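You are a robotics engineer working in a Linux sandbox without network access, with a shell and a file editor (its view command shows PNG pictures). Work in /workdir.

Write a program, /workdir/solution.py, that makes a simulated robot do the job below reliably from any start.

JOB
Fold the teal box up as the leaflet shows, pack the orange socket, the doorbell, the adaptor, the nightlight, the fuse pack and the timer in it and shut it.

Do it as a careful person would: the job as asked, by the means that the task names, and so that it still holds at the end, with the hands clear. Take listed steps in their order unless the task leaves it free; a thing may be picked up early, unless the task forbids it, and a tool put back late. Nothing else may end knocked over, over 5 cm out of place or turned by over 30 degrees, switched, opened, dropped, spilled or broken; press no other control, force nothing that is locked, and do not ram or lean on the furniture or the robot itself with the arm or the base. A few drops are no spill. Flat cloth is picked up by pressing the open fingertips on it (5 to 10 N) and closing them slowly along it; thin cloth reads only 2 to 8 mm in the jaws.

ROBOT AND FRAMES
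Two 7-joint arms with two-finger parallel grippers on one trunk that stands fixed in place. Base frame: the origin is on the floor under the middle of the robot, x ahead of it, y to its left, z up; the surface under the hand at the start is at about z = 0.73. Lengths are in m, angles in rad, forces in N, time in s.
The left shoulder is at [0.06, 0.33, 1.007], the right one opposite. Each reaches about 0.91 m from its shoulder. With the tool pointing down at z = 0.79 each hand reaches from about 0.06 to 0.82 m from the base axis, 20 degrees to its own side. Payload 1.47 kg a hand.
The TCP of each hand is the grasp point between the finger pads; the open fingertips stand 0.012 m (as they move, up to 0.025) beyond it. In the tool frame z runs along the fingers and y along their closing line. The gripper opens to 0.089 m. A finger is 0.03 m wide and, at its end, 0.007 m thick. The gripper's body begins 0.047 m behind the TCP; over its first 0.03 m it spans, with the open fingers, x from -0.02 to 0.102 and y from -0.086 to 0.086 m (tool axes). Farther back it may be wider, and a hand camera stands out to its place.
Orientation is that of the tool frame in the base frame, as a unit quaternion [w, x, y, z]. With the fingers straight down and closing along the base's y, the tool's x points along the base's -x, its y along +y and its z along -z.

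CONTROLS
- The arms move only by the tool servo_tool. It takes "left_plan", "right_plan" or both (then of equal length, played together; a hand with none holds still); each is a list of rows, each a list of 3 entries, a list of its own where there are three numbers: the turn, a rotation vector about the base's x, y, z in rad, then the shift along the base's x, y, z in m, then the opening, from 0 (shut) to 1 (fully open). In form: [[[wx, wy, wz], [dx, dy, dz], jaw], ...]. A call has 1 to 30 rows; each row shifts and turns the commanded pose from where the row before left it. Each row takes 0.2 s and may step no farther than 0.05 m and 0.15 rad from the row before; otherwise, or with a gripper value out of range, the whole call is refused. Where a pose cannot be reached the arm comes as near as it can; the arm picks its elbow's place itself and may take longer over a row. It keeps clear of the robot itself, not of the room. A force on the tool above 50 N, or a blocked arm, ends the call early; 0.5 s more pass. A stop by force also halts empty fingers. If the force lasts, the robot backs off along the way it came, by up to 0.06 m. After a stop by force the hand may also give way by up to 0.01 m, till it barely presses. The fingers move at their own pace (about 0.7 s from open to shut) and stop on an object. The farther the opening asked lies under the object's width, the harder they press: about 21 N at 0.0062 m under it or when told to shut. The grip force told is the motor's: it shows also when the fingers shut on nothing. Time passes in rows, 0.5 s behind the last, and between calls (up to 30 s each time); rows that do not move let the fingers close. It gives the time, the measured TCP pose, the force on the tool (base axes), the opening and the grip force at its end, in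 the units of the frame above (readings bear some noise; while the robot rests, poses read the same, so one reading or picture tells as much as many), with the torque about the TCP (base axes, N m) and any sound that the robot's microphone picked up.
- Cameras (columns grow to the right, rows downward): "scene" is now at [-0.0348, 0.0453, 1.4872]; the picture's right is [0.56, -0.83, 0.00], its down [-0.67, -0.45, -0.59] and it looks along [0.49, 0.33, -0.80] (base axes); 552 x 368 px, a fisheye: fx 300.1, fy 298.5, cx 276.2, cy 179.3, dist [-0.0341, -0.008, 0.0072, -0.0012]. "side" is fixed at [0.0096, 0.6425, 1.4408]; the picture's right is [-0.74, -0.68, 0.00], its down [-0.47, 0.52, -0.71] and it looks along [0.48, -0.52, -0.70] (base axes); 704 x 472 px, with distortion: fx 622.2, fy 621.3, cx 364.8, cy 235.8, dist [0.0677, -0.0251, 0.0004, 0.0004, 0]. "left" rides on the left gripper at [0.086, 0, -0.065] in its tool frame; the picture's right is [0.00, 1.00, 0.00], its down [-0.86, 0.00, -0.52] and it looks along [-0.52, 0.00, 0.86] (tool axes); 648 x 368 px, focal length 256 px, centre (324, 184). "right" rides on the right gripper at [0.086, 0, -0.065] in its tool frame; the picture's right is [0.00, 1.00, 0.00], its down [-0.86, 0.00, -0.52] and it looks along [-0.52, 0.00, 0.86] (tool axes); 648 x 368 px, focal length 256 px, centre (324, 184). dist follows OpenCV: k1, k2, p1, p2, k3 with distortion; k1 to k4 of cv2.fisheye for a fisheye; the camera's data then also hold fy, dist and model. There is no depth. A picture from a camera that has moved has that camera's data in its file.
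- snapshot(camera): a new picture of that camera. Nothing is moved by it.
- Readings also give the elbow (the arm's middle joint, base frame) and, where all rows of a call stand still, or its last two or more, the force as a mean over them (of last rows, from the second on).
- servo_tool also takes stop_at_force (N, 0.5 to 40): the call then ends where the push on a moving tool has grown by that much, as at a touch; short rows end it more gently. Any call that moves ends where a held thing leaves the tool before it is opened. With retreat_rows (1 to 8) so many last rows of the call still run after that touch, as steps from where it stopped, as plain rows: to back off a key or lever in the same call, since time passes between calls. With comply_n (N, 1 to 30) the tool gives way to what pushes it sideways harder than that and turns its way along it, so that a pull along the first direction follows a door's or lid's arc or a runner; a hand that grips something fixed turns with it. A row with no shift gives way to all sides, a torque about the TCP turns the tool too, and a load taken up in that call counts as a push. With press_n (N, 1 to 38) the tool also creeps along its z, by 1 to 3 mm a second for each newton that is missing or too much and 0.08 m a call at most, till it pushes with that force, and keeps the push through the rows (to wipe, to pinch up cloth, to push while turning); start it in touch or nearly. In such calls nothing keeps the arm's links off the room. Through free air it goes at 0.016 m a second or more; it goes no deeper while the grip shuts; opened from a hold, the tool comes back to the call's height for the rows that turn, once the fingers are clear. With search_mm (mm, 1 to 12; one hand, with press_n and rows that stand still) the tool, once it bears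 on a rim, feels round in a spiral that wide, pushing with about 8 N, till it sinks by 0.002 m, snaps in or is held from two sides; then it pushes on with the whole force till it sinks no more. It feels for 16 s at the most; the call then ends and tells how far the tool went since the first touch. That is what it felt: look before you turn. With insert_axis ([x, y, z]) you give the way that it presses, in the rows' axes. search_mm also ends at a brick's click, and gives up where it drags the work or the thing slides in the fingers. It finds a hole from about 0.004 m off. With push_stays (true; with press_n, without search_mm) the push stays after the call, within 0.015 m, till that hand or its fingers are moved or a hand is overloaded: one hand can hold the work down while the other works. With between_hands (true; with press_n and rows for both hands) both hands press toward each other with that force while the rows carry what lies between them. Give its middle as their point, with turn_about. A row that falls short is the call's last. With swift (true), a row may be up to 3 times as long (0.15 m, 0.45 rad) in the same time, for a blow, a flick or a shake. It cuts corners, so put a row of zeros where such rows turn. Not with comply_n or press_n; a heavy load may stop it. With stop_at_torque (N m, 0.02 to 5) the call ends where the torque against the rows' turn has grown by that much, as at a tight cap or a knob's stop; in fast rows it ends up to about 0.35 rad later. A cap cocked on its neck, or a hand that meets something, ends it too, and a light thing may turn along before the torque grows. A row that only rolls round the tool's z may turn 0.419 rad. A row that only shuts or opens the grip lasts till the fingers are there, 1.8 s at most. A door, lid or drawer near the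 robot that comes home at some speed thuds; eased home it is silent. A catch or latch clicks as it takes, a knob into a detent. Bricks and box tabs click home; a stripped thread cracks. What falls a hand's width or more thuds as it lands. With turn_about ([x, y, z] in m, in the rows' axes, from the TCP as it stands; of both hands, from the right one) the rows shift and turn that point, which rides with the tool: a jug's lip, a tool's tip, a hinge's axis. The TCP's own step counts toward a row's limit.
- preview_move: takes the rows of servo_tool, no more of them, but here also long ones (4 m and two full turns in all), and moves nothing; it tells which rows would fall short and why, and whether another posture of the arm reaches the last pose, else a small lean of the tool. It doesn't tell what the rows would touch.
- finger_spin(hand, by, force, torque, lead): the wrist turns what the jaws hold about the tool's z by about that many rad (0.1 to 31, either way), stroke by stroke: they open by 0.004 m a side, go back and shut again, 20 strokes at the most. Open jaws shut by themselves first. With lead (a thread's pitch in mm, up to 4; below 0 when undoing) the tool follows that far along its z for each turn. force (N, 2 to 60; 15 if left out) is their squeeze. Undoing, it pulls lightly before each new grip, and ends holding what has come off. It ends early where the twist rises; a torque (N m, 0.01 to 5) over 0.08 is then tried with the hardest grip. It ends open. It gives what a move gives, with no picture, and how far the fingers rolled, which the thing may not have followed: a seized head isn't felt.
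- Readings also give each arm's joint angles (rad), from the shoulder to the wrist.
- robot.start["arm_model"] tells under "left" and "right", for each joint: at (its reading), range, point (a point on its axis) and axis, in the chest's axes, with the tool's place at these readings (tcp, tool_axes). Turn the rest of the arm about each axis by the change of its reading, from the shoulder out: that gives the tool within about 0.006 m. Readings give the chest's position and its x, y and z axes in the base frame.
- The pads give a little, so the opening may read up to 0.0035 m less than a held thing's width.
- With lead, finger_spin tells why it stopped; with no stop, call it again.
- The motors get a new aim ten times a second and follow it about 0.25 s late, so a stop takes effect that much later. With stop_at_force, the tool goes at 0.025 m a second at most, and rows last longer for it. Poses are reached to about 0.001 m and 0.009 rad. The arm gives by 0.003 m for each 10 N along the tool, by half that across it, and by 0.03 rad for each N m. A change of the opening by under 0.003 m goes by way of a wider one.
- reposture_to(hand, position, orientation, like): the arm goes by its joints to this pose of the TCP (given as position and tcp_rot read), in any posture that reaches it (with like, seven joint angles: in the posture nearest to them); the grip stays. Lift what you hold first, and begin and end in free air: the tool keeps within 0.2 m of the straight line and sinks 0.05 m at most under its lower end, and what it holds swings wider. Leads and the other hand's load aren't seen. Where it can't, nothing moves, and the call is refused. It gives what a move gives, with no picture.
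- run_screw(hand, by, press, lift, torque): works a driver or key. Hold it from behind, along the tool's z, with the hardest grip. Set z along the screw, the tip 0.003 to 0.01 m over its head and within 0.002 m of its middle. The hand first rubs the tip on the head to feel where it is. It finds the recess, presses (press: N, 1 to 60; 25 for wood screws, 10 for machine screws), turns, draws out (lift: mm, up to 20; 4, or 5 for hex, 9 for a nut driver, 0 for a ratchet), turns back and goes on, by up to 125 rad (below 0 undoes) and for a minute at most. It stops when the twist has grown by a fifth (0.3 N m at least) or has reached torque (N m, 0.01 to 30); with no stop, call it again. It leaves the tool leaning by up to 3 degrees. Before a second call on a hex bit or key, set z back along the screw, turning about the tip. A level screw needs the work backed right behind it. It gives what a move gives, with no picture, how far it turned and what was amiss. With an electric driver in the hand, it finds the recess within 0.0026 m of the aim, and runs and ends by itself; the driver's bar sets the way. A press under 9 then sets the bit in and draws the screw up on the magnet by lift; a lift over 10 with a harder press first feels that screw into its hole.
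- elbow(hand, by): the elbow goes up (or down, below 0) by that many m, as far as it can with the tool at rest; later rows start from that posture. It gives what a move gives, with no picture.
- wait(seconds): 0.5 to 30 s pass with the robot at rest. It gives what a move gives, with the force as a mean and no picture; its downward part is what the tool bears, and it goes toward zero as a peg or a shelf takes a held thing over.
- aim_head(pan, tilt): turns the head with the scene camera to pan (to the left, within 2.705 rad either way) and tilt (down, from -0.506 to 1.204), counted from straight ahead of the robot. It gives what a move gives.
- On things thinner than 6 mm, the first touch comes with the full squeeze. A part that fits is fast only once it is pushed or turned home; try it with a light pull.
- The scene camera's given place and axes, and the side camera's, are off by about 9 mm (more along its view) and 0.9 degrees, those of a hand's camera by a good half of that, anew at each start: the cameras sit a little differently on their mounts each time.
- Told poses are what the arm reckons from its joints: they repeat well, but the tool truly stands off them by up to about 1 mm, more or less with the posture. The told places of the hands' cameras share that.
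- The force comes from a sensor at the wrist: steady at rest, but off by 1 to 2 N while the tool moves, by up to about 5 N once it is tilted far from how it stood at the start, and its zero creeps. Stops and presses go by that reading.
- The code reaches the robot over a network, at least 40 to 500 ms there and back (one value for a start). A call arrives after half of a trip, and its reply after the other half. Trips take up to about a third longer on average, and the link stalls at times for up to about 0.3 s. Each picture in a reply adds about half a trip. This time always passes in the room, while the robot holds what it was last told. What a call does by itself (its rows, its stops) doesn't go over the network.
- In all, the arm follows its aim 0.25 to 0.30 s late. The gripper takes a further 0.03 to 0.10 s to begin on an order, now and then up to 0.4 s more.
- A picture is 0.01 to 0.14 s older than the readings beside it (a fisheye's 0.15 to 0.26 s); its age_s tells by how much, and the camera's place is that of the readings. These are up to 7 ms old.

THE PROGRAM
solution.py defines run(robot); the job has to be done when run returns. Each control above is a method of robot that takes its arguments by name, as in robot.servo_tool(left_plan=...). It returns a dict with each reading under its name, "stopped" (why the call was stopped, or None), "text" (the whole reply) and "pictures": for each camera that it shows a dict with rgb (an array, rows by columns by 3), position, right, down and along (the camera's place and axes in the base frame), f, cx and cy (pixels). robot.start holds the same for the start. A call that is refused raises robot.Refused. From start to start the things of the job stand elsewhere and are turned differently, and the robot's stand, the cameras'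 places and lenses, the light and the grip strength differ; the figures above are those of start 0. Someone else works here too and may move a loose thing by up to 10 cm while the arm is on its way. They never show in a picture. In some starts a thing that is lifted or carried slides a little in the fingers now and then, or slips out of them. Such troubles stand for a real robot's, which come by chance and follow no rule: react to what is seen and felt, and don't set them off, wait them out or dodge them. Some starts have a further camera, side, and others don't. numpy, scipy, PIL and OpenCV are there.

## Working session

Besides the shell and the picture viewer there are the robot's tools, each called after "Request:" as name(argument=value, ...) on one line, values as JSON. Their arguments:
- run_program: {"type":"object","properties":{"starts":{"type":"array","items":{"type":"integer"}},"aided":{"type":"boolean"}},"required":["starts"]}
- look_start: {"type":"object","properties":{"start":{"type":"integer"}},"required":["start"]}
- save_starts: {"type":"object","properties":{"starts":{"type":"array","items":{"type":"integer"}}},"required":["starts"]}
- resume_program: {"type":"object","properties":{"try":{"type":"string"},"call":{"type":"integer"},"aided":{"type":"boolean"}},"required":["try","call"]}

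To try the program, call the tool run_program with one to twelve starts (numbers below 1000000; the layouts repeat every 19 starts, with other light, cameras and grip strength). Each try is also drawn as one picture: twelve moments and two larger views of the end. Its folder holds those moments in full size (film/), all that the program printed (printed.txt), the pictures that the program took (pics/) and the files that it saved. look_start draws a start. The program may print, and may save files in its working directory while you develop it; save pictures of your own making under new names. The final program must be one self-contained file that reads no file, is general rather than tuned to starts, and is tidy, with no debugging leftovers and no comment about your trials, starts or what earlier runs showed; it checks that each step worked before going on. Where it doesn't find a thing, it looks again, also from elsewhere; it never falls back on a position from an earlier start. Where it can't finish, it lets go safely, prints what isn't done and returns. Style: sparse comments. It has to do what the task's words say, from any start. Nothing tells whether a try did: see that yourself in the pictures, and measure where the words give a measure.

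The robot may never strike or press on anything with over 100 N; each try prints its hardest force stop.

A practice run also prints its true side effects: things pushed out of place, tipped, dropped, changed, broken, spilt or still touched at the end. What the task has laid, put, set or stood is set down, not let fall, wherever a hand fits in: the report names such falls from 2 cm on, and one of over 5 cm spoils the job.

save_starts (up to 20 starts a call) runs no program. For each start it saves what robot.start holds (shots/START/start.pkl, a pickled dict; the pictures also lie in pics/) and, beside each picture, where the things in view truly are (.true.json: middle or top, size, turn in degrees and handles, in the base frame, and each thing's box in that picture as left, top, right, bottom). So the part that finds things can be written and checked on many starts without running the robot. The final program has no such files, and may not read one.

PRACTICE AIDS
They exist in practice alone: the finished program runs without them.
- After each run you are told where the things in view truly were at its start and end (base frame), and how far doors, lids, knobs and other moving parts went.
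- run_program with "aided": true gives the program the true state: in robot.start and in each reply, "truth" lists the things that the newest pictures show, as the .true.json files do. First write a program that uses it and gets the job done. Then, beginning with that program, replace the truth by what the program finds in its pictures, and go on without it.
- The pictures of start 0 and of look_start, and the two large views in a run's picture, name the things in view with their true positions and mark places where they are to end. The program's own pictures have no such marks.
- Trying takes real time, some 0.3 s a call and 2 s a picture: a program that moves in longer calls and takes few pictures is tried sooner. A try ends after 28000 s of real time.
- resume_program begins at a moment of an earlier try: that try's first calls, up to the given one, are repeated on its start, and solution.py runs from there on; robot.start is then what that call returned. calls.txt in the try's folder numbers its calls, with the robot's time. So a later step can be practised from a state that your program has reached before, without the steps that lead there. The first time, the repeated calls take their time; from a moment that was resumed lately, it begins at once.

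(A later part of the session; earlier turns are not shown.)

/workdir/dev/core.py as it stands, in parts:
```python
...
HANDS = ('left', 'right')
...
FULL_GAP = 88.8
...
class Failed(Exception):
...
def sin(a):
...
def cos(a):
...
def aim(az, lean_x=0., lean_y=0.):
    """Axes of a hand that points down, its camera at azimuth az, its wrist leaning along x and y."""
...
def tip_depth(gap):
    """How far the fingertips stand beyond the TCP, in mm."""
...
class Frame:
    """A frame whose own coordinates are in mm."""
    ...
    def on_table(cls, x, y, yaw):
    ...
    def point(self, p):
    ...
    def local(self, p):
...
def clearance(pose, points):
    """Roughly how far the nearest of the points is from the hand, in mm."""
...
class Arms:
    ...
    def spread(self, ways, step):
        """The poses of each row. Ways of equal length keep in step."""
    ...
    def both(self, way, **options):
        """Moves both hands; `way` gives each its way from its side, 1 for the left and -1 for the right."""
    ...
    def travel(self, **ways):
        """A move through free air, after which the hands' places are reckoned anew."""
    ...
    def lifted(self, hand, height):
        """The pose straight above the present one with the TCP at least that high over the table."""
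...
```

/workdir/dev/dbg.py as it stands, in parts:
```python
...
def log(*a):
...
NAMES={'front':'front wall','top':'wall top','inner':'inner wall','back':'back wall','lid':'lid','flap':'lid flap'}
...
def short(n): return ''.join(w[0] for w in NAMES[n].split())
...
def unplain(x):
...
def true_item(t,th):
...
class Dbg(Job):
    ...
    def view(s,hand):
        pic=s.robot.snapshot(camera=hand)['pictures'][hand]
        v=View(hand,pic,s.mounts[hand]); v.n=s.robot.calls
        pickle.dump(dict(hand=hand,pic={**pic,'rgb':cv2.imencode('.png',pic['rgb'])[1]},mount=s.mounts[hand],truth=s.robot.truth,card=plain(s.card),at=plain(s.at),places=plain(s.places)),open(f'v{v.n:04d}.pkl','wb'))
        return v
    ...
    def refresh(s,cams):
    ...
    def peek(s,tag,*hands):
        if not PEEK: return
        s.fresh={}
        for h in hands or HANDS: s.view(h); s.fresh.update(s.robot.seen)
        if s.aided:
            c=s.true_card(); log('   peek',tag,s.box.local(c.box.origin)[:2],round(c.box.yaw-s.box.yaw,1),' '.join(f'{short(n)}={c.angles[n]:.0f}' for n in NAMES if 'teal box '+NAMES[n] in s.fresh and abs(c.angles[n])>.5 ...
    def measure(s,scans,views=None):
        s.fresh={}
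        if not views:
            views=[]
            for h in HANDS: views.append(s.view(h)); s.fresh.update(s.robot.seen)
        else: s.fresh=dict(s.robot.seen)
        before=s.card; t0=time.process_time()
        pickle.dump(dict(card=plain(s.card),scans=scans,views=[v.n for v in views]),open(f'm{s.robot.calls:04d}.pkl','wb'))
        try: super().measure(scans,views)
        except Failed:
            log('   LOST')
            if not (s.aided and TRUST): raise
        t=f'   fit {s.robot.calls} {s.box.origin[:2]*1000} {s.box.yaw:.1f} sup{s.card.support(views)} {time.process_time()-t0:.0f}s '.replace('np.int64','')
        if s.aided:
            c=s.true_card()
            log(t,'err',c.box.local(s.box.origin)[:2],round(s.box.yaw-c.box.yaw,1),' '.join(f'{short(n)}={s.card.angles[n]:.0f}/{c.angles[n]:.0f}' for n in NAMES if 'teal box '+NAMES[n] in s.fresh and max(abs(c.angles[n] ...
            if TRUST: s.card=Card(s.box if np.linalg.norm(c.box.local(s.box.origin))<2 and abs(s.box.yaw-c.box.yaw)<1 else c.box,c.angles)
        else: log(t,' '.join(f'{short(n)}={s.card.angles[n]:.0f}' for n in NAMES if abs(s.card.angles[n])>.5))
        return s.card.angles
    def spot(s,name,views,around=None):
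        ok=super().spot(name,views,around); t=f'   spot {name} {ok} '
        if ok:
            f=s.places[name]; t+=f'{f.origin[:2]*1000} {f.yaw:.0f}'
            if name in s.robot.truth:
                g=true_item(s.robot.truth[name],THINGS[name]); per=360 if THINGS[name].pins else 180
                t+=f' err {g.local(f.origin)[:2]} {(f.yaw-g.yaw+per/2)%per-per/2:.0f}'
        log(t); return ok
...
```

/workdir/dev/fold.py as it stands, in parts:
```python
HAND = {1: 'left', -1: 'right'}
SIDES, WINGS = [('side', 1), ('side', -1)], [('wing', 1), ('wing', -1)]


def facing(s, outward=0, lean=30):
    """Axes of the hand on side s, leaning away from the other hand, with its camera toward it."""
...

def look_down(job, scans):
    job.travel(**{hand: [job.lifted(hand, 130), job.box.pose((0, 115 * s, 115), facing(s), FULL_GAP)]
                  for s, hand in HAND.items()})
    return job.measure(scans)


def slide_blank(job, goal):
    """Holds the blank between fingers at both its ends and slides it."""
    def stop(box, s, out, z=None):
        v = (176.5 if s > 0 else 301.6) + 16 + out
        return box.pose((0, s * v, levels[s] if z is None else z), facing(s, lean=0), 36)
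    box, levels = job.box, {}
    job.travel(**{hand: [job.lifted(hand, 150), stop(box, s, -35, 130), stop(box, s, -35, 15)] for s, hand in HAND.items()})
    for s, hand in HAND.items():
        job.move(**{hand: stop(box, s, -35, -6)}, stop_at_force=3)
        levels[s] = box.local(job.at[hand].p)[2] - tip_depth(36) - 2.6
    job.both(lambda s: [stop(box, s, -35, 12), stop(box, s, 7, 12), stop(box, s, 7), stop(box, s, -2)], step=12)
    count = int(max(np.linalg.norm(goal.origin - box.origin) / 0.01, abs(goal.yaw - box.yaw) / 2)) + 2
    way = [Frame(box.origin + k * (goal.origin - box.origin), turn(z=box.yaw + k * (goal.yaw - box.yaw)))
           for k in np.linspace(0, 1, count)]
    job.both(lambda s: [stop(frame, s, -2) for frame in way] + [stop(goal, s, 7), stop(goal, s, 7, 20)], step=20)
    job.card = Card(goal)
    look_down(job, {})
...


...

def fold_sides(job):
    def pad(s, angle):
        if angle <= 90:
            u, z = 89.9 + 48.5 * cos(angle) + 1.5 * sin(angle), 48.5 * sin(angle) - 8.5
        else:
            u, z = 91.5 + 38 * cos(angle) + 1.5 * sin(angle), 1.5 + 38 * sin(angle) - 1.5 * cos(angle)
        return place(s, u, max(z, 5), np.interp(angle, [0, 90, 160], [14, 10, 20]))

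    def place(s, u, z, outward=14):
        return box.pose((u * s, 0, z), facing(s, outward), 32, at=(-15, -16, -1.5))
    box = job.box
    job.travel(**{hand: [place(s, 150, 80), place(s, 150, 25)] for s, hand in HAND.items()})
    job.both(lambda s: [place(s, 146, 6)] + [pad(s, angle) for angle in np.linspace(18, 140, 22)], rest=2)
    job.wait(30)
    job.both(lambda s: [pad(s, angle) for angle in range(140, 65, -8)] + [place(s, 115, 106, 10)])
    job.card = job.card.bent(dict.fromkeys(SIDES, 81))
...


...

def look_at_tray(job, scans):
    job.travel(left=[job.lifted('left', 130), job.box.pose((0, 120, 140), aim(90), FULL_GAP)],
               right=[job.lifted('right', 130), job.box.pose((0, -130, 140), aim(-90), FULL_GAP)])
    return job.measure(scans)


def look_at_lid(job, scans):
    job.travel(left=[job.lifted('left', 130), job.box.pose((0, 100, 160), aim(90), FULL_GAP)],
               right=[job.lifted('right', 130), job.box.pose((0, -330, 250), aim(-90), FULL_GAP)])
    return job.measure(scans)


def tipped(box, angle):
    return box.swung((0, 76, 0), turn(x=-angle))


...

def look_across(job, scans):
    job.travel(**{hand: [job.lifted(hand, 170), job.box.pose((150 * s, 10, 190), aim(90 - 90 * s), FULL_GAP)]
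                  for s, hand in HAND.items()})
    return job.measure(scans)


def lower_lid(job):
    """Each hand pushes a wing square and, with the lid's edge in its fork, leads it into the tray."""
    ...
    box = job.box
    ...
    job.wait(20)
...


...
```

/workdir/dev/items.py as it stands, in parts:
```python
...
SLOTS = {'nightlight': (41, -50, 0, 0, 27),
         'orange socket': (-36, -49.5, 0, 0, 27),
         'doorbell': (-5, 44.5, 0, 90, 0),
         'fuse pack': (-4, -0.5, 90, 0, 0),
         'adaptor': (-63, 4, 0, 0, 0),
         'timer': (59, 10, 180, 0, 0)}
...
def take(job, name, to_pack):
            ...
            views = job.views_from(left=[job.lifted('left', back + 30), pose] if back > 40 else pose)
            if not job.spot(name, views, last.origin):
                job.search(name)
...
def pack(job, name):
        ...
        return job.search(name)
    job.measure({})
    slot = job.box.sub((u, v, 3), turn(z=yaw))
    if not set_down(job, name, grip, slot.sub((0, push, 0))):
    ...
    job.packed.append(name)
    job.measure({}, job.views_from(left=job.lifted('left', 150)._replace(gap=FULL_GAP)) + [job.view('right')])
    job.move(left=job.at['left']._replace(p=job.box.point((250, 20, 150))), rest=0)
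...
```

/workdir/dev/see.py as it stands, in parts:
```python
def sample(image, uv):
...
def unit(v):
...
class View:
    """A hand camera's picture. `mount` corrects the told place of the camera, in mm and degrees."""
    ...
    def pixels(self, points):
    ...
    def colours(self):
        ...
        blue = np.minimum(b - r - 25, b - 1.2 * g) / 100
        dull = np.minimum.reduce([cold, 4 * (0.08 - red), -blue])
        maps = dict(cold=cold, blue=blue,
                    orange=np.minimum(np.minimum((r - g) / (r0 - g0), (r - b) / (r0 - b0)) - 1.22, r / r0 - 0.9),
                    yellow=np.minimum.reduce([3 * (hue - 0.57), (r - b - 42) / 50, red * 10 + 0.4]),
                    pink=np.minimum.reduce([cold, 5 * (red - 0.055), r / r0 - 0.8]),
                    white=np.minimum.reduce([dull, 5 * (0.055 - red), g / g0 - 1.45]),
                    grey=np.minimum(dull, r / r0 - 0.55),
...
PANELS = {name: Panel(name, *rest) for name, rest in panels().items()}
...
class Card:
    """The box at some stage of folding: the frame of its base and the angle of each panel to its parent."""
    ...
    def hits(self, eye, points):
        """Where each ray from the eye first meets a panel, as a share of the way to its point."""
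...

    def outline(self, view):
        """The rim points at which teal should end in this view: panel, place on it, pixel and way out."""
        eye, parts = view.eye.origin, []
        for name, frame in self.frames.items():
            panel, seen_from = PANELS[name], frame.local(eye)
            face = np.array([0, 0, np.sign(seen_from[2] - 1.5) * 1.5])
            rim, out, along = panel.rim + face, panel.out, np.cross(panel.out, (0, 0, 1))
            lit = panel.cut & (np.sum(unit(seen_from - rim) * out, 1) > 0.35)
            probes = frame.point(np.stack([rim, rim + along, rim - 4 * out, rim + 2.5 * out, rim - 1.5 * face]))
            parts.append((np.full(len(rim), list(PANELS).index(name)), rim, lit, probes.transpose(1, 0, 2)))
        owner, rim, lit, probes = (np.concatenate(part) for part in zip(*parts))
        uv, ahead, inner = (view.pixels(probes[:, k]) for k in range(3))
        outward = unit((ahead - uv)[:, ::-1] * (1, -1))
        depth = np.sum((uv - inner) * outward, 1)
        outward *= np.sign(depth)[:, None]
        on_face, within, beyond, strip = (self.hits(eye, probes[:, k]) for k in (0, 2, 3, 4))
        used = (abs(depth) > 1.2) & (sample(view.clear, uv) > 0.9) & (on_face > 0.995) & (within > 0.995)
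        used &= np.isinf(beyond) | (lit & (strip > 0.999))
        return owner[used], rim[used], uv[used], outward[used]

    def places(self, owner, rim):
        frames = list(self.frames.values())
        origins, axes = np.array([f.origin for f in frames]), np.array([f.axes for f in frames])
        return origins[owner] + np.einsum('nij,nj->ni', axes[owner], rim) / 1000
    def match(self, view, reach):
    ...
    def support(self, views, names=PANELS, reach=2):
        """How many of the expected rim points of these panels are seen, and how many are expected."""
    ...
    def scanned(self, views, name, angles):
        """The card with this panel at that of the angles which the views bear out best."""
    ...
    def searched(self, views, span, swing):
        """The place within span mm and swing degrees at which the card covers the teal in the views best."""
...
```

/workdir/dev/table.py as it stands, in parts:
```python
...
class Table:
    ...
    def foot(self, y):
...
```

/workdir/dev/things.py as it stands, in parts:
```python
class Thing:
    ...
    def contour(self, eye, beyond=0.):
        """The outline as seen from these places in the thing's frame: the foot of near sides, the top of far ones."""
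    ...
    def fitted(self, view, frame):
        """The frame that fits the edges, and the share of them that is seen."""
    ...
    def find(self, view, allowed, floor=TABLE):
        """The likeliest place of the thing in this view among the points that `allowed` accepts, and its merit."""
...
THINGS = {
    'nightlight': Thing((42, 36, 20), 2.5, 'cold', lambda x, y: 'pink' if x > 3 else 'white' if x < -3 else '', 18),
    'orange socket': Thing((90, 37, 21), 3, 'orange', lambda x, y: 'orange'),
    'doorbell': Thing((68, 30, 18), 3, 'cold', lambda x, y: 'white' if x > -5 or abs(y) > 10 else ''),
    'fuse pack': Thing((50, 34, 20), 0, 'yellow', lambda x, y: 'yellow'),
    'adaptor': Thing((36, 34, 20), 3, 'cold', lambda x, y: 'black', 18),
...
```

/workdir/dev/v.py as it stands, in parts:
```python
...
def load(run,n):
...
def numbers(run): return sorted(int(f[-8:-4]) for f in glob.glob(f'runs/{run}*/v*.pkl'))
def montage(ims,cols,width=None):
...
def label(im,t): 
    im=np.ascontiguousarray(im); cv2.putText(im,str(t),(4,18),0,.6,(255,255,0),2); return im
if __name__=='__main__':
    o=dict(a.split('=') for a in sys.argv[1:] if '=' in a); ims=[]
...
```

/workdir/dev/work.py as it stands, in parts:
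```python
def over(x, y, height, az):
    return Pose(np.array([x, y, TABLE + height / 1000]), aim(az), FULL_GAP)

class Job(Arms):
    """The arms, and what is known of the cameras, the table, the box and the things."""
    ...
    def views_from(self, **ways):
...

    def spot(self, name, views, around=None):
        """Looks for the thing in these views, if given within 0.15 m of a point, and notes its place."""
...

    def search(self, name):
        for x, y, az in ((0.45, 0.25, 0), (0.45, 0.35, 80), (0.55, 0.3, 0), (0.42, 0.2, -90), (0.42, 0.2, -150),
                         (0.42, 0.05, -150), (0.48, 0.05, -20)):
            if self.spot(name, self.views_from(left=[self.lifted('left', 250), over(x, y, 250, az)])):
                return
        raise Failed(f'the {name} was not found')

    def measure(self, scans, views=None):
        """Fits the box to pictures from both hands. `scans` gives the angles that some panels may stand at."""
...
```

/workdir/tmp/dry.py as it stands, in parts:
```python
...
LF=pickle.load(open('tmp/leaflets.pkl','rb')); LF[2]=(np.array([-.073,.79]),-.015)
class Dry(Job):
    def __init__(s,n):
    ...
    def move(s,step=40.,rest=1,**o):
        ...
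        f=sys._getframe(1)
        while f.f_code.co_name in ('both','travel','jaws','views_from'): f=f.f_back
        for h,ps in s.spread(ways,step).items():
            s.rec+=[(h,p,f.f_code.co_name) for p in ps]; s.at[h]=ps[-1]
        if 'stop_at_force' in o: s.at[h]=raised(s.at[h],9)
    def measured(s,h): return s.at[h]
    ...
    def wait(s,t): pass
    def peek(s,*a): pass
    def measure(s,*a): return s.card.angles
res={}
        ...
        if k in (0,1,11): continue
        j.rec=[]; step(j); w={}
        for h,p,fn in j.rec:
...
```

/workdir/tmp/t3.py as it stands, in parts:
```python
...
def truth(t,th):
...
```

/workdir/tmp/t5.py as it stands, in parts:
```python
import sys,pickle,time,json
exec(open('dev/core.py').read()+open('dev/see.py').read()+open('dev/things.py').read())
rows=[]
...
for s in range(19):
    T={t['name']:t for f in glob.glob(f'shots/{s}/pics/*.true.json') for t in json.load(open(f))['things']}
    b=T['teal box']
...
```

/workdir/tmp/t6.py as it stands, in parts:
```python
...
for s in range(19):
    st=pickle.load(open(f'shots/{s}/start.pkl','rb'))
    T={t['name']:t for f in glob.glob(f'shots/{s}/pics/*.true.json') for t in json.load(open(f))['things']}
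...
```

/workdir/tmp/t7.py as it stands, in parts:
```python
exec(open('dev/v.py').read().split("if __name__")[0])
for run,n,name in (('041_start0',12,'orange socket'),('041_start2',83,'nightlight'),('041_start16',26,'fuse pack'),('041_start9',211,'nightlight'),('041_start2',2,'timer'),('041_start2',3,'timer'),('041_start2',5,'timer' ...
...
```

```bash
cd /workdir; python3 - <<'E'
def sub(f,a,b):
    s=open(f).read(); assert a in s,(f,a); open(f,'w').write(s.replace(a,b,1))
sub('dev/see.py',"""                    orange=np.minimum(np.minimum((r - g) / (r0 - g0), (r - b) / (r0 - b0)) - 1.22, r / r0 - 0.9),
""","""                    orange=np.minimum.reduce([vivid - np.interp(r / r0, [1.15, 1.45], [1.22, 0.85]), r / r0 - 0.9,
                                              3 * hue, 3 * (0.56 - hue)]),
""")
sub('dev/see.py',"""        dull = np.minimum.reduce([cold, 4 * (0.08 - red), -blue])
""","""        dull = np.minimum.reduce([cold, 4 * (0.11 - red), -blue])
        vivid = np.minimum((r - g) / (r0 - g0), (r - b) / (r0 - b0))
""")
sub('dev/see.py',"5 * (red - 0.055)","5 * (red - 0.085)")
sub('dev/see.py',"5 * (0.055 - red), ","")
E
cat > tmp/t8.py <<'E'
exec(open('dev/v.py').read().split("if __name__")[0])
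from multiprocessing import Pool
def one(job):
    kind,s,h=job; out=[]
    if kind=='s':
        st=pickle.load(open(f'shots/{s}/start.pkl','rb')); v=View(h,st['pictures'][h],np.zeros(6))
        T={t['name']:t for f in glob.glob(f'shots/{s}/pics/*.true.json') for t in json.load(open(f))['things']}
    else:
        v=load(s,h); T=v.truth
    for name,th in THINGS.items():
        if name not in T: continue
        g=true_item(T[name],th)
        if T[name]['centre'][2]>.75: continue
        ring=g.point(np.vstack([th.shell,th.contour(g.local(v.eye.origin),7)])); uv=v.pixels(ring)
        dist=np.linalg.norm(g.origin-v.eye.origin)
        if (uv<6).any() or (uv>(642,362)).any() or dist>.55: continue
        hp=Frame(v.told.origin,v.told.axes)
        dark=sample(v.clear,uv).mean()
        if name!='adaptor' and dark<.97: continue
        if name=='adaptor' and uv[:,1].max()>205: continue
        m,f=th.find(v,lambda p:np.linalg.norm(p-g.origin,axis=-1)<.04)
        m2=th.find(v,lambda p:(np.linalg.norm(p-g.origin,axis=-1)>.09)&(p[...,0]>.2)&(p[...,0]<.78)&(p[...,1]<.5)&(p[...,1]>-.15))[0] if kind=='s' else 0
        per=360 if th.pins else 180
        out.append((name,kind,s,h,m,m2,dist,*(g.local(f.origin)[:2] if f else (99,99)),(f.yaw-g.yaw+per/2)%per-per/2 if f else 99))
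    return out
jobs=[('s',s,h) for s in range(39) for h in HANDS]+[('r',r,n) for r in sys.argv[1:] for n in numbers(r)[6:36]]
R=sum(Pool(2).map(one,jobs),[])
pickle.dump(R,open('tmp/R.pkl','wb'))
for name in THINGS:
    r=[x for x in R if x[0]==name]; m=np.array([x[4] for x in r])
    print(name,len(r),'pct',(100*np.percentile(m,[0,5,10,25,50])).round(),'false',round(max(x[5] for x in r),2),'low',[(str(x[2])[-7:],x[3],round(float(x[4]),2)) for x in r if x[4]<.8][:8],'badyaw',[(str(x[2])[-7:],x[3],round(float(x[4]),2),round(x[9])) for x in r if abs(x[9])>8 and x[4]>.7])
E
time python3 tmp/t8.py 041_start0 041_start2 041_start16
```

```text
nightlight 64 pct [ 0. 86. 93. 95. 96.] false 0.0 low [('start16', 12, 0.0)] badyaw []
orange socket 72 pct [ 0. 88. 90. 93. 95.] false 0.0 low [('14', 'right', 0.0), ('18', 'right', 0.35)] badyaw []
doorbell 87 pct [ 81.  95.  95.  97. 100.] false 0.68 low [] badyaw []
fuse pack 95 pct [ 73.  76.  95.  98. 100.] false 0.0 low [('start16', 26, 0.76), ('start16', 32, 0.75), ('start16', 38, 0.75), ('start16', 44, 0.77), ('start16', 50, 0.74), ('start16', 56, 0.73)] badyaw []
adaptor 57 pct [89. 91. 92. 96. 98.] false 0.61 low [] badyaw []
timer 95 pct [80. 90. 91. 95. 97.] false 0.41 low [('14', 'right', 0.8)] badyaw []
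real	0m36.038s
user	1m3.834s
sys	0m1.997s
```

```bash
cd /workdir; cat > tmp/t9.py <<'E'
exec(open('dev/v.py').read().split("if __name__")[0])
ims=[]
def crop(v,name,T,half=60):
    th=THINGS[name]; g=true_item(T[name],th); m,f=th.find(v,lambda p:np.linalg.norm(p-g.origin,axis=-1)<.04)
    c=v.pixels(g.point((0,0,10))); k=300/(2*half)
    im=cv2.resize(cv2.getRectSubPix(v.rgb,(2*half,2*half),tuple(map(float,c))),(300,300),interpolation=cv2.INTER_CUBIC).clip(0,255).astype('u1')
    for fr,col in ((g,(0,255,0)),(f,(255,0,255))):
        if fr:
            for p in (v.pixels(fr.point(th.contour(fr.local(v.eye.origin))))-c)*k+149.5: cv2.circle(im,tuple(int(round(a)) for a in p),1,col,-1)
    ims.append(label(im,f'{m:.2f}'))
    print(name,np.median([sample(ch,v.pixels(g.point(th.patches[th.mark]))) for ch in cv2.split(v.rgb)],1),np.median([sample(ch,v.pixels(g.point(th.contour(g.local(v.eye.origin),9)))) for ch in cv2.split(v.rgb)],1))
for s,h,name in ((14,'right','orange socket'),(18,'right','orange socket')):
    st=pickle.load(open(f'shots/{s}/start.pkl','rb')); T={t['name']:t for f in glob.glob(f'shots/{s}/pics/*.true.json') for t in json.load(open(f))['things']}
    crop(View(h,st['pictures'][h],np.zeros(6)),name,T,40)
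for r,n,name in (('041_start16',12,'nightlight'),('041_start16',26,'fuse pack'),('041_start16',24,'fuse pack')):
    v=load(r,n); crop(v,name,v.truth)
montage(ims,5)
E
python3 tmp/t9.py
```

```text
orange socket [252.  178.5  92.7] [217.5 129.5  77.9]
orange socket [254.2 176.8 109.7] [189.  122.5  82.1]
nightlight [254.7 219.9 232.3] [173.6 119.1  83.3]
fuse pack [232.4 211.3 169.3] [139.7  98.2  75.5]
fuse pack [225.3 193.8 100.8] [135.8  92.5  67.6]
```

View /workdir/tmp/a.png

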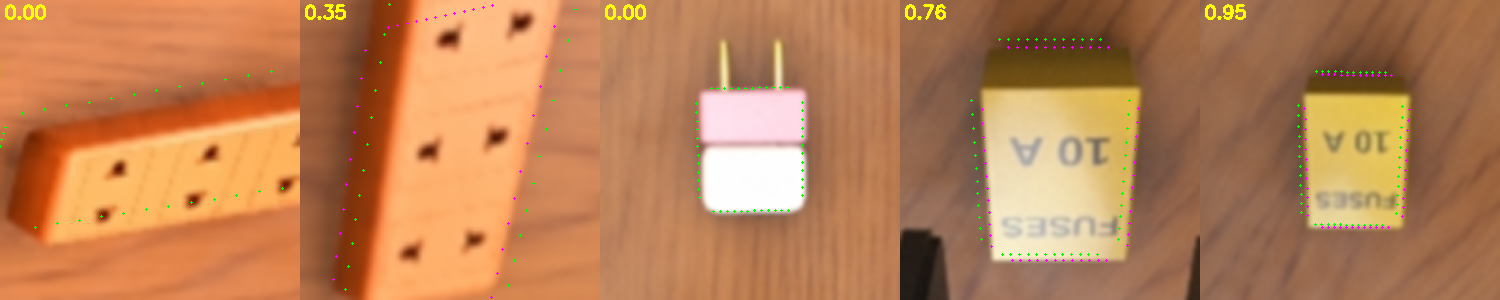

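```bash
cd /workdir; cat > dev/ed.py <<'E'
def sub(f,a,b,n=1):
    f='/workdir/dev/'+f+'.py'; s=open(f).read(); assert a in s,(f,a); open(f,'w').write(s.replace(a,b) if n==0 else s.replace(a,b,n))
def between(f,a,b,new):
    f='/workdir/dev/'+f+'.py'; s=open(f).read(); i=s.index(a); j=s.index(b,i+1) if b else len(s); open(f,'w').write(s[:i]+new+s[j:])
E
python3 - <<'E'
exec(open('/workdir/dev/ed.py').read())
between('see',"        maps = dict(cold","                    yellow=","""        orange = np.minimum.reduce([vivid - np.interp(r / r0, [1.15, 1.45], [1.22, 0.85]), r / r0 - 0.9, 3 * (0.56 - hue)])
        glaring = np.minimum.reduce([(r - 246) / 20, (r - b - 125) / 100, 3 * (0.62 - hue)])
        maps = dict(cold=cold, blue=blue, orange=np.minimum(np.maximum(orange, glaring), 3 * hue),
""")
sub('see',"5 * (red - 0.085)","5 * (red + 1.5 * (b - g) / (r + g + 16) - 0.07)")
E
python3 tmp/t8.py 041_start0 041_start2 041_start16 | cut -c1-200
cat > tmp/ov.py <<'E'
exec(open('dev/v.py').read().split("if __name__")[0])
def true_card(T,card):
    b=T['teal box']; return Card(Frame.on_table(*b['centre'][:2],b['yaw']%360-180),{**card.angles,**{n:T['teal box '+w]['now'] for n,w in NAMES.items() if 'teal box '+w in T}})
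def overlay(v,card,reach=3):
    im=cv2.resize(v.d['pic']['rgb'],None,fx=2,fy=2,interpolation=cv2.INTER_CUBIC); o,rim,uv,out,off=card.match(v,reach)
    for p,f in zip(uv,off): cv2.circle(im,tuple(int(round(a*2+.5)) for a in p),2,(255,255,0) if np.isfinite(f) else (255,0,0),-1)
    return label(im,v.n)
if __name__=='__main__':
    o=dict(a.split('=') for a in sys.argv[1:] if '=' in a); ims=[]
    for a in sys.argv[1:]:
        if '=' not in a:
            run,ns=a.split(':')
            for n in ns.split(','):
                v=load(run,int(n)); c=unplain(v.d['card']); ims.append(overlay(v,true_card(v.truth,c) if v.truth and o.get('t','1')=='1' else c))
    montage(ims,int(o.get('c',2)),int(o.get('w',760)))
E
python3 tmp/ov.py 041_start9:104,105,155,156,362,363
```

```text
nightlight 64 pct [89. 93. 94. 95. 97.] false 0.34 low [] badyaw []
orange socket 72 pct [84. 88. 90. 93. 95.] false 0.29 low [] badyaw []
doorbell 87 pct [ 81.  95.  95.  97. 100.] false 0.68 low [] badyaw []
fuse pack 95 pct [ 73.  76.  95.  98. 100.] false 0.0 low [('start16', 26, 0.76), ('start16', 32, 0.75), ('start16', 38, 0.75), ('start16', 44, 0.77), ('start16', 50, 0.74), ('start16', 56, 0.73)] bad
adaptor 57 pct [89. 91. 92. 96. 98.] false 0.61 low [] badyaw []
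timer 95 pct [80. 90. 91. 95. 97.] false 0.41 low [('14', 'right', 0.8)] badyaw []
```

View /workdir/tmp/a.png

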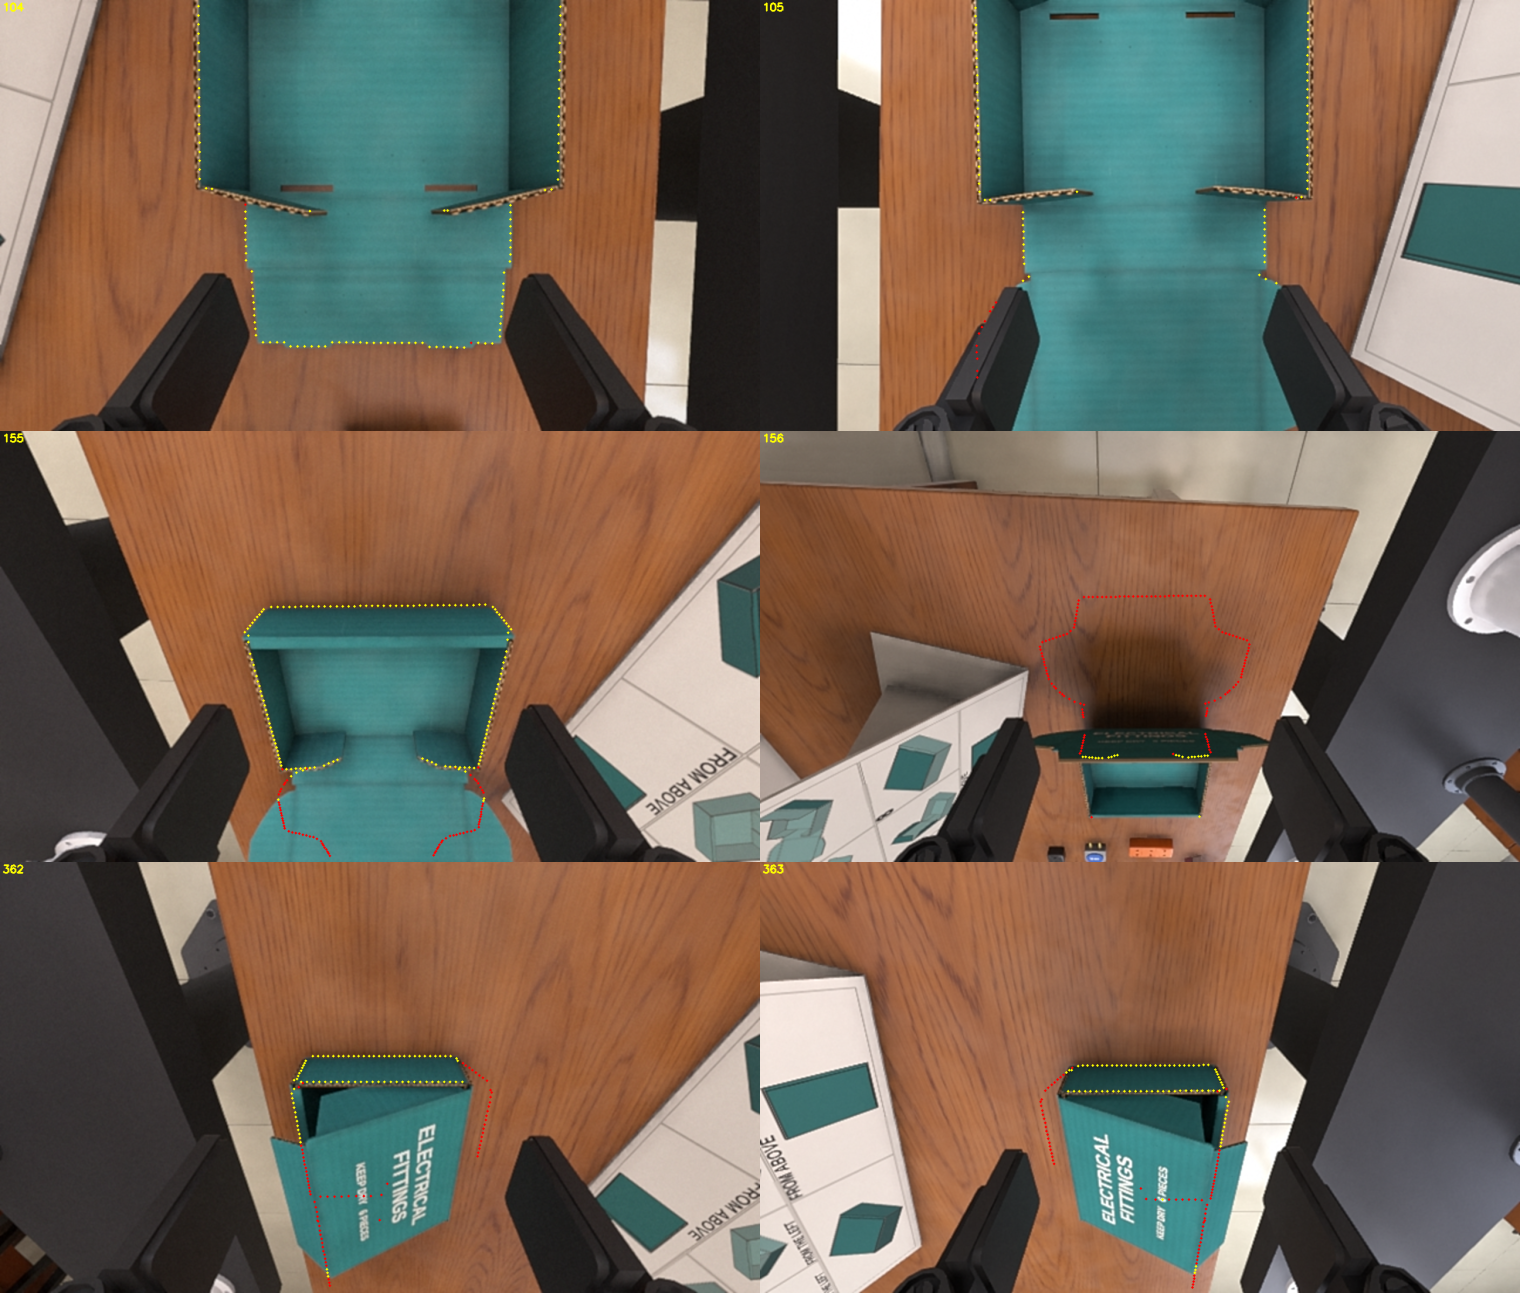

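```bash
cd /workdir; python3 - <<'E'
exec(open('/workdir/dev/ed.py').read())
between('see',"    def outline(self, view):","    def places(",'''    def outline(self, view):
        """The rim points at which teal should end in this view: panel, place on it, pixel and way out."""
        eye, parts = view.eye.origin, []
        for index, (name, frame) in enumerate(self.frames.items()):
            panel, seen_from = PANELS[name], frame.local(eye)
            lit = panel.cut & (np.sum(unit(seen_from - panel.rim) * panel.out, 1) > 0.35)
            for near, chosen in ((1, slice(None)), (-1, lit)):
                face = np.array([0, 0, near * np.sign(seen_from[2] - 1.5) * 1.5])
                rim, out, strip = panel.rim[chosen] + face, panel.out[chosen], lit[chosen]
                teal = rim + np.where(strip[:, None], 1.5 * face - 2.5 * near * out, -4 * out)
                probes = np.stack([rim, rim + np.cross(out, (0, 0, 1)), teal, rim + 2.5 * out, rim - face], 1)
                parts.append((np.full(len(rim), index), rim, strip, frame.point(probes)))
        owner, rim, strip, probes = (np.concatenate(part) for part in zip(*parts))
        uv, ahead, inner = (view.pixels(probes[:, k]) for k in range(3))
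        outward = unit((ahead - uv)[:, ::-1] * (1, -1))
        depth = np.sum((uv - inner) * outward, 1)
        outward *= np.sign(depth)[:, None]
        on_rim, teal, beyond, middle = (self.hits(eye, probes[:, k]) for k in (0, 2, 3, 4))
        used = (abs(depth) > 1.2) & (sample(view.clear, uv) > 0.9) & (on_rim > 0.99) & np.isfinite(teal)
        used &= np.where(strip, middle > 0.995, np.isinf(beyond) & (teal > 0.995))
        return owner[used], rim[used], uv[used], outward[used]

''')
between('work',"    def spot(self","    def search(",'''    def spot(self, name, views, close=False):
        """Looks for the thing in these views, if `close` only around its last place, and notes where it is."""
        def allowed(points):
            x, y = points[..., 0], points[..., 1]
            on_table = (x > self.table.edge - 0.03) & ((x < self.table.foot(y)) | (y > self.table.leaflet[0, 1] - 0.05))
            return on_table & (not close or np.linalg.norm(points - last.origin, axis=-1) < 0.15)
        thing, last = THINGS[name], self.places.get(name)
        merit, frame = max((thing.find(view, allowed) for view in views), key=lambda pair: pair[0])
        if merit > 0.6 and last and np.linalg.norm(frame.origin - last.origin) < 0.008:
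            merit += 0.2 * (abs(cos(frame.yaw - last.yaw)) > cos(8))
        if merit > 0.83:
            self.places[name] = frame
        return merit > 0.83

''')
between('work',"    def search(self","    def measure(",'''    def search(self, name):
        for x, y, height, az in ((0.45, 0.3, 220, -140), (0.45, 0.1, 250, -170), (0.5, 0.3, 250, 0), (0.45, 0.4, 200, 80),
                                 (0.6, 0.35, 320, 0), (0.56, 0.1, 320, -60), (0.42, 0.1, 250, -90)):
            if self.spot(name, self.views_from(left=[self.lifted('left', height), over(x, y, height, az)])):
                return
        raise Failed(f'the {name} was not found')

''')
between('work',"    def measure(self",None,'''    def measure(self, scans, loose=(), views=None):
        """Fits the box to pictures from both hands. `scans` gives the angles that some panels may stand at."""
        views = views or [self.view(hand) for hand in HANDS]
        card = self.card
        for span in (0, 24, 120):
            if span:
                card = self.card.searched(views, span, span / 4).searched(views, 16, 4)
            card = card.fitted(views, reaches=(10, 5))
            for name, angles in scans.items():
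                card = card.scanned(views, name, angles)
            free = [name for name in PANELS if name in scans or name in loose and card.angles[name]]
            card = card.fitted(views, free, reaches=(6, 3, 2))
            seen, expected = card.support(views)
            if seen > 0.6 * expected > 30:
                self.card = card
                return card.angles
        raise Failed('the box was lost from sight')

    def look(self, scans, loose, **poses):
        """Takes the hands up and apart to these poses, and measures the box from there."""
        ways = {}
        for hand, pose in poses.items():
            above = self.lifted(hand, 130)
            ways[hand] = [above, above._replace(p=np.append(pose.p[:2], max(pose.p[2], above.p[2]))), pose]
        self.travel(**ways)
        return self.measure(scans, loose)
''')
sub('work',"aim(az), FULL_GAP)","aim(az), 0.)")
between('fold',"def look_down(","def slide_blank",'''def look_down(job, scans):
    return job.look(scans, SIDES + EARS, **{hand: job.box.pose((0, 125 * s, 105), facing(s, lean=38), FULL_GAP)
                                            for s, hand in HAND.items()})


''')
between('fold',"def look_at_tray(","def tipped",'''def look_at_tray(job, scans):
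    return job.look(scans, EARS[2:], left=job.box.pose((0, 100, 130), aim(90), FULL_GAP),
                    right=job.box.pose((0, -130, 130), aim(-90), FULL_GAP))


def look_at_lid(job, scans):
    return job.look(scans, LID, left=job.box.pose((0, 80, 160), aim(90, 0, 20), FULL_GAP),
                    right=job.box.pose((0, -250, 250), aim(-90), FULL_GAP))


''')
between('fold',"def look_across(","def lower_lid",'''def look_across(job, scans):
    return job.look(scans, LID, **{hand: job.box.pose((170 * s, 0, 180), aim(90 - 90 * s), FULL_GAP)
                                   for s, hand in HAND.items()})


''')
sub('fold',"SIDES, WINGS = [('side', 1), ('side', -1)], [('wing', 1), ('wing', -1)]","""SIDES, WINGS = [('side', 1), ('side', -1)], [('wing', 1), ('wing', -1)]
EARS = [('ear', su, sv) for sv in (1, -1) for su in (1, -1)]
LID = ['back', 'lid', 'flap'] + WINGS""")
between('fold',"def fold_sides(job):","    job.wait(30)",'''def fold_sides(job):
    def pad(s, angle, out=0, up=0):
        if angle <= 90:
            u, z = 89.9 + 48.5 * cos(angle) + 1.5 * sin(angle), 48.5 * sin(angle) - 8.5
        else:
            u, z = 91.5 + 38 * cos(angle) + 1.5 * sin(angle), 1.5 + 38 * sin(angle) - 1.5 * cos(angle)
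        axes = facing(s, np.interp(angle, [0, 90, 160], [14, 10, 20]))
        return box.pose(((u + out) * s, 0, max(z, 5) + up), axes, 32, at=(-15, -16, -1.5))
    box, start = job.box, {s: job.card.angles['side', s] for s in HAND}
    job.travel(**{hand: [pad(s, start[s], 10, 75), pad(s, start[s], 10, 20)] for s, hand in HAND.items()})
    job.both(lambda s: [pad(s, start[s], 9)] + [pad(s, angle) for angle in np.linspace(start[s], 140, 22)], rest=2)
''')
sub('fold',"[place(s, 115, 106, 10)]","[pad(s, 68, 5, 70)]")
sub('items',"job.spot(name, views, last.origin)","job.spot(name, views, close=True)")
sub('items',"    job.measure({})\n","    job.measure({}, LID)\n")
sub('items',"job.measure({}, job.views_from","job.measure({}, LID, job.views_from")
sub('dbg',"def measure(s,scans,views=None):","def measure(s,scans,loose=(),views=None):")
sub('dbg',"super().measure(scans,views)","super().measure(scans,loose,views)")
sub('dbg',"scans=scans,","scans=scans,loose=loose,")
sub('dbg',"def spot(s,name,views,around=None):","def spot(s,name,views,close=False):")
sub('dbg',"super().spot(name,views,around)","super().spot(name,views,close)")
sub('dbg',"'both','travel','jaws','views_from'","'both','travel','jaws','views_from','look'")
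sub('dbg',"""            c=s.true_card()
            log(t""","""            if LID==loose and scans: fresh=s.fresh; s.refresh(('side',)); s.fresh.update(fresh)
            c=s.true_card()
            if s.packed and s.step==11:
                n=s.packed[-1]; g=true_item(s.robot.truth[n],THINGS[n]); t+=f'{n} off {c.box.local(g.origin)[:2]-SLOTS[n][:2]} z{s.robot.truth[n]["centre"][2]} {(g.yaw-c.box.yaw-SLOTS[n][2]+90)%180-90:.0f} '
            log(t""")
sub('dbg',"max(abs(c.angles[n]),abs(s.card.angles[n]))>.5))","(n in scans or abs(c.angles[n]-s.card.angles[n])>3.5)))")
sub('dbg',"for n in NAMES if 'teal box '+NAMES[n] in s.fresh and (n in scans","for n in NAMES if (n in scans or 'teal box '+NAMES[n] in s.fresh) and (n in scans")
E
python3 - <<'E'
s=open('/workdir/tmp/dry.py').read()
s=s.replace("""        for h,ps in s.spread(ways,step).items():
            s.rec+=[(h,p,f.f_code.co_name) for p in ps]; s.at[h]=ps[-1]
""","""        sp=s.spread(ways,step)
        for k in range(max(map(len,sp.values()))):
            now={h:(sp[h][min(k,len(sp[h])-1)] if h in sp else s.at[h]) for h in HANDS}
            d=clearance(now['left'],hull(now['right']))
            if d<s.hh[0]: s.hh=(d,f.f_code.co_name,f.f_lineno)
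        for h,ps in sp.items():
            s.rec+=[(h,p,f.f_code.co_name) for p in ps]; s.at[h]=ps[-1]
""").replace("'views_from')","'views_from','look')").replace("j.rec=[]; step(j); w={}","j.rec=[]; j.hh=(1e9,); step(j); w={}\n        if j.hh[0]<25 and n in (0,9): out+=f' {k}:HH{j.hh[0]:.0f}{j.hh[1:]}'").replace("class Dry","""def hull(p):
    pts=[]
    for mid,deep,wide,a,b in ((0,16,p.gap/2+7,0,10),(0,16,p.gap/2+35,60,71),(0,30,60+p.gap/3,66,130),(55,52,30,68,120),(0,45,45,120,320)):
        g=np.mgrid[mid-deep:mid+deep:5j,-wide:wide:5j,a:b:5j].reshape(3,-1).T; g[:,2]=tip_depth(p.gap)-g[:,2]; pts.append(g)
    return Frame(p.p,p.axes).point(np.vstack(pts))
class Dry""")
open('/workdir/tmp/dry.py','w').write(s)
E
python3 tmp/dry.py 0 9 2 13 15
cat > tmp/t10.py <<'E'
exec(open('tmp/ov.py').read().split("if __name__")[0])
for run in sys.argv[1:]:
  for f in sorted(glob.glob(f'runs/{run}*/m*.pkl')):
    m=pickle.load(open(f,'rb')); views=[load(run,n) for n in m['views']]
    if not m['scans']: continue
    j=Job.__new__(Job); j.card=unplain(m['card']); t0=time.time()
    loose=m.get('loose', SIDES+EARS if m['views'][0]<110 else LID)
    try: j.measure(m['scans'],loose,views)
    except Failed as e: print(e)
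    c=true_card(views[-1].truth,j.card)
    print(m['views'],c.box.local(j.box.origin)[:2],round(j.box.yaw-c.box.yaw,1),*j.card.support(views),' '.join(f'{short(n)}={j.card.angles[n]:.0f}/{c.angles[n]:.0f}' for n in NAMES if n in m['scans'] or n in loose and j.card.angles[n]),round(time.time()-t0,1))
E
python3 tmp/t10.py 041_start9
```

```text
 0 x0.366 e0.161 p0.330 3:HH-20('lift_sides', 961) 3:lf8l 4:HH4('fold_sides', 981) 4:lf8l 5:HH-25('fold_ear', 1006) 6:HH6('fold_front', 1052) 9:HH3('fold_flap', 1181) 10:tw160l 12:lf-24r 13:HH4('look_across', 1204)
 9 x0.450 e0.190 p0.378 3:HH-20('lift_sides', 961) 4:HH4('fold_sides', 981) 4:lf10l 5:HH-23('fold_ear', 1006) 5:lf2r(fold_ear) 6:HH6('fold_front', 1052) 9:HH3('fold_flap', 1181) 12:lf-27r 13:HH4('look_across', 1204)
 2 x0.505 e0.160 p0.423 12:far657l
13 x0.383 e0.138 p0.342 10:tw158l
15 x0.376 e0.171 p0.338 2:near235r 10:tw159l 12:lf-18lTraceback (most recent call last):
  File "/workdir/tmp/t10.py", line 1, in <module>
    exec(open('tmp/ov.py').read().split("if __name__")[0])
    ~~~~^^^^^^^^^^^^^^^^^^^^^^^^^^^^^^^^^^^^^^^^^^^^^^^^^^
  File "<string>", line 1
    exec(open('dev/v.py').read().split("
                                       ^
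SyntaxError: unterminated string literal (detected at line 1)
```

```bash
cd /workdir; sed -i 's/^exec(open(.dev\/v.py.).*/sys_argv=None; exec(open("dev\/v.py").read().split("if __na"+"me__")[0])/' tmp/ov.py; sed -i '1s/.*/exec(open("tmp\/ov.py").read().split("\\nif __name")[0])/' tmp/t10.py; python3 tmp/t10.py 041_start9; sed -i "s/s.hh=(d,f.f_code.co_name,f.f_lineno)/s.hh=(d,f.f_code.co_name,[s.box.local(now[h].p).round().tolist() for h in HANDS],[angles_of(h,now[h]).round().tolist() for h in HANDS])/" tmp/dry.py; python3 tmp/dry.py 9
```

```text
[59, 60] [-0.2  0.6] 0.4 245 254 ls=47/18 lbe=0/0 rs=22/19 rbe=1/0 0.5
[66, 67] [-0.6  0.2] -0.4 188 198 ls=82/82 lbe=-1/-1 rs=80/80 rbe=1/-0 1.0
[75, 76] [-0.1 -0.1] -0.2 209 218 ls=82/82 lfe=78/76 lbe=-1/-1 rs=80/80 0.7
[84, 85] [-0.5 -0.2] -0.1 216 234 ls=82/82 lfe=78/76 lbe=-1/-1 rs=81/80 rfe=90/77 0.7
[94, 95] [-0.6  0. ] 0.1 241 247 ls=83/82 lfe=78/76 lbe=95/97 rs=81/80 rfe=77/77 0.7
[104, 105] [-0.   0.1] 0.4 255 274 ls=82/82 lfe=77/76 lbe=95/97 rs=81/80 rfe=77/77 rbe=95/96 0.7
[138, 139] [-0.6 -1.6] -0.3 269 436 fw=89/90 0.3
[155, 156] [-0.  -1.6] -0.3 261 337 bw=55/-0 l=-14/7 0.7
[184, 185] [ 0.  -0.9] -0.4 282 313 bw=46/-0 l=3/4 lf=-208/1 llw=53/55 rlw=54/55 0.8
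[196, 197] [ 0.2 -1.7] -0.2 285 304 bw=42/-0 l=5/7 lf=57/60 llw=53/55 rlw=54/55 0.6
[362, 363] [-0.7 -0.9] 0.3 431 483 bw=90/68 l=64/64 lf=62/60 llw=88/87 rlw=88/87 0.6
 9 x0.450 e0.190 p0.378 3:HH-20('lift_sides', [[23.0, 1.0, 63.0], [-23.0, -1.0, 63.0]], [[-90.0, 8.0, 35.0], [90.0, -8.0, -35.0]]) 4:HH4('fold_sides', [[56.0, -0.0, 58.0], [-56.0, 0.0, 58.0]], [[-90.0, 17.0, 30.0], [90.0, -17.0, -30.0]]) 4:lf10l 5:HH-23('fold_ear', [[91.0, 42.0, 46.0], [69.0, -59.0, 50.0]], [[-90.0, -0.0, 30.0], [90.0, -0.0, -30.0]]) 5:lf2r(fold_ear) 6:HH6('fold_front', [[0.0, 38.0, 80.0], [91.0, -31.0, 48.0]], [[-0.0, -0.0, -3.0], [-90.0, -0.0, -22.0]]) 9:HH3('fold_flap', [[-51.0, 72.0, 45.0], [0.0, -178.0, 139.0]], [[0.0, -30.0, -0.0], [0.0, -0.0, 71.0]]) 12:lf-27r 13:HH4('look_across', [[34.0, 38.0, 154.0], [-34.0, -64.0, 168.0]], [[-180.0, -0.0, -0.0], [-90.0, 31.0, -0.0]])
```

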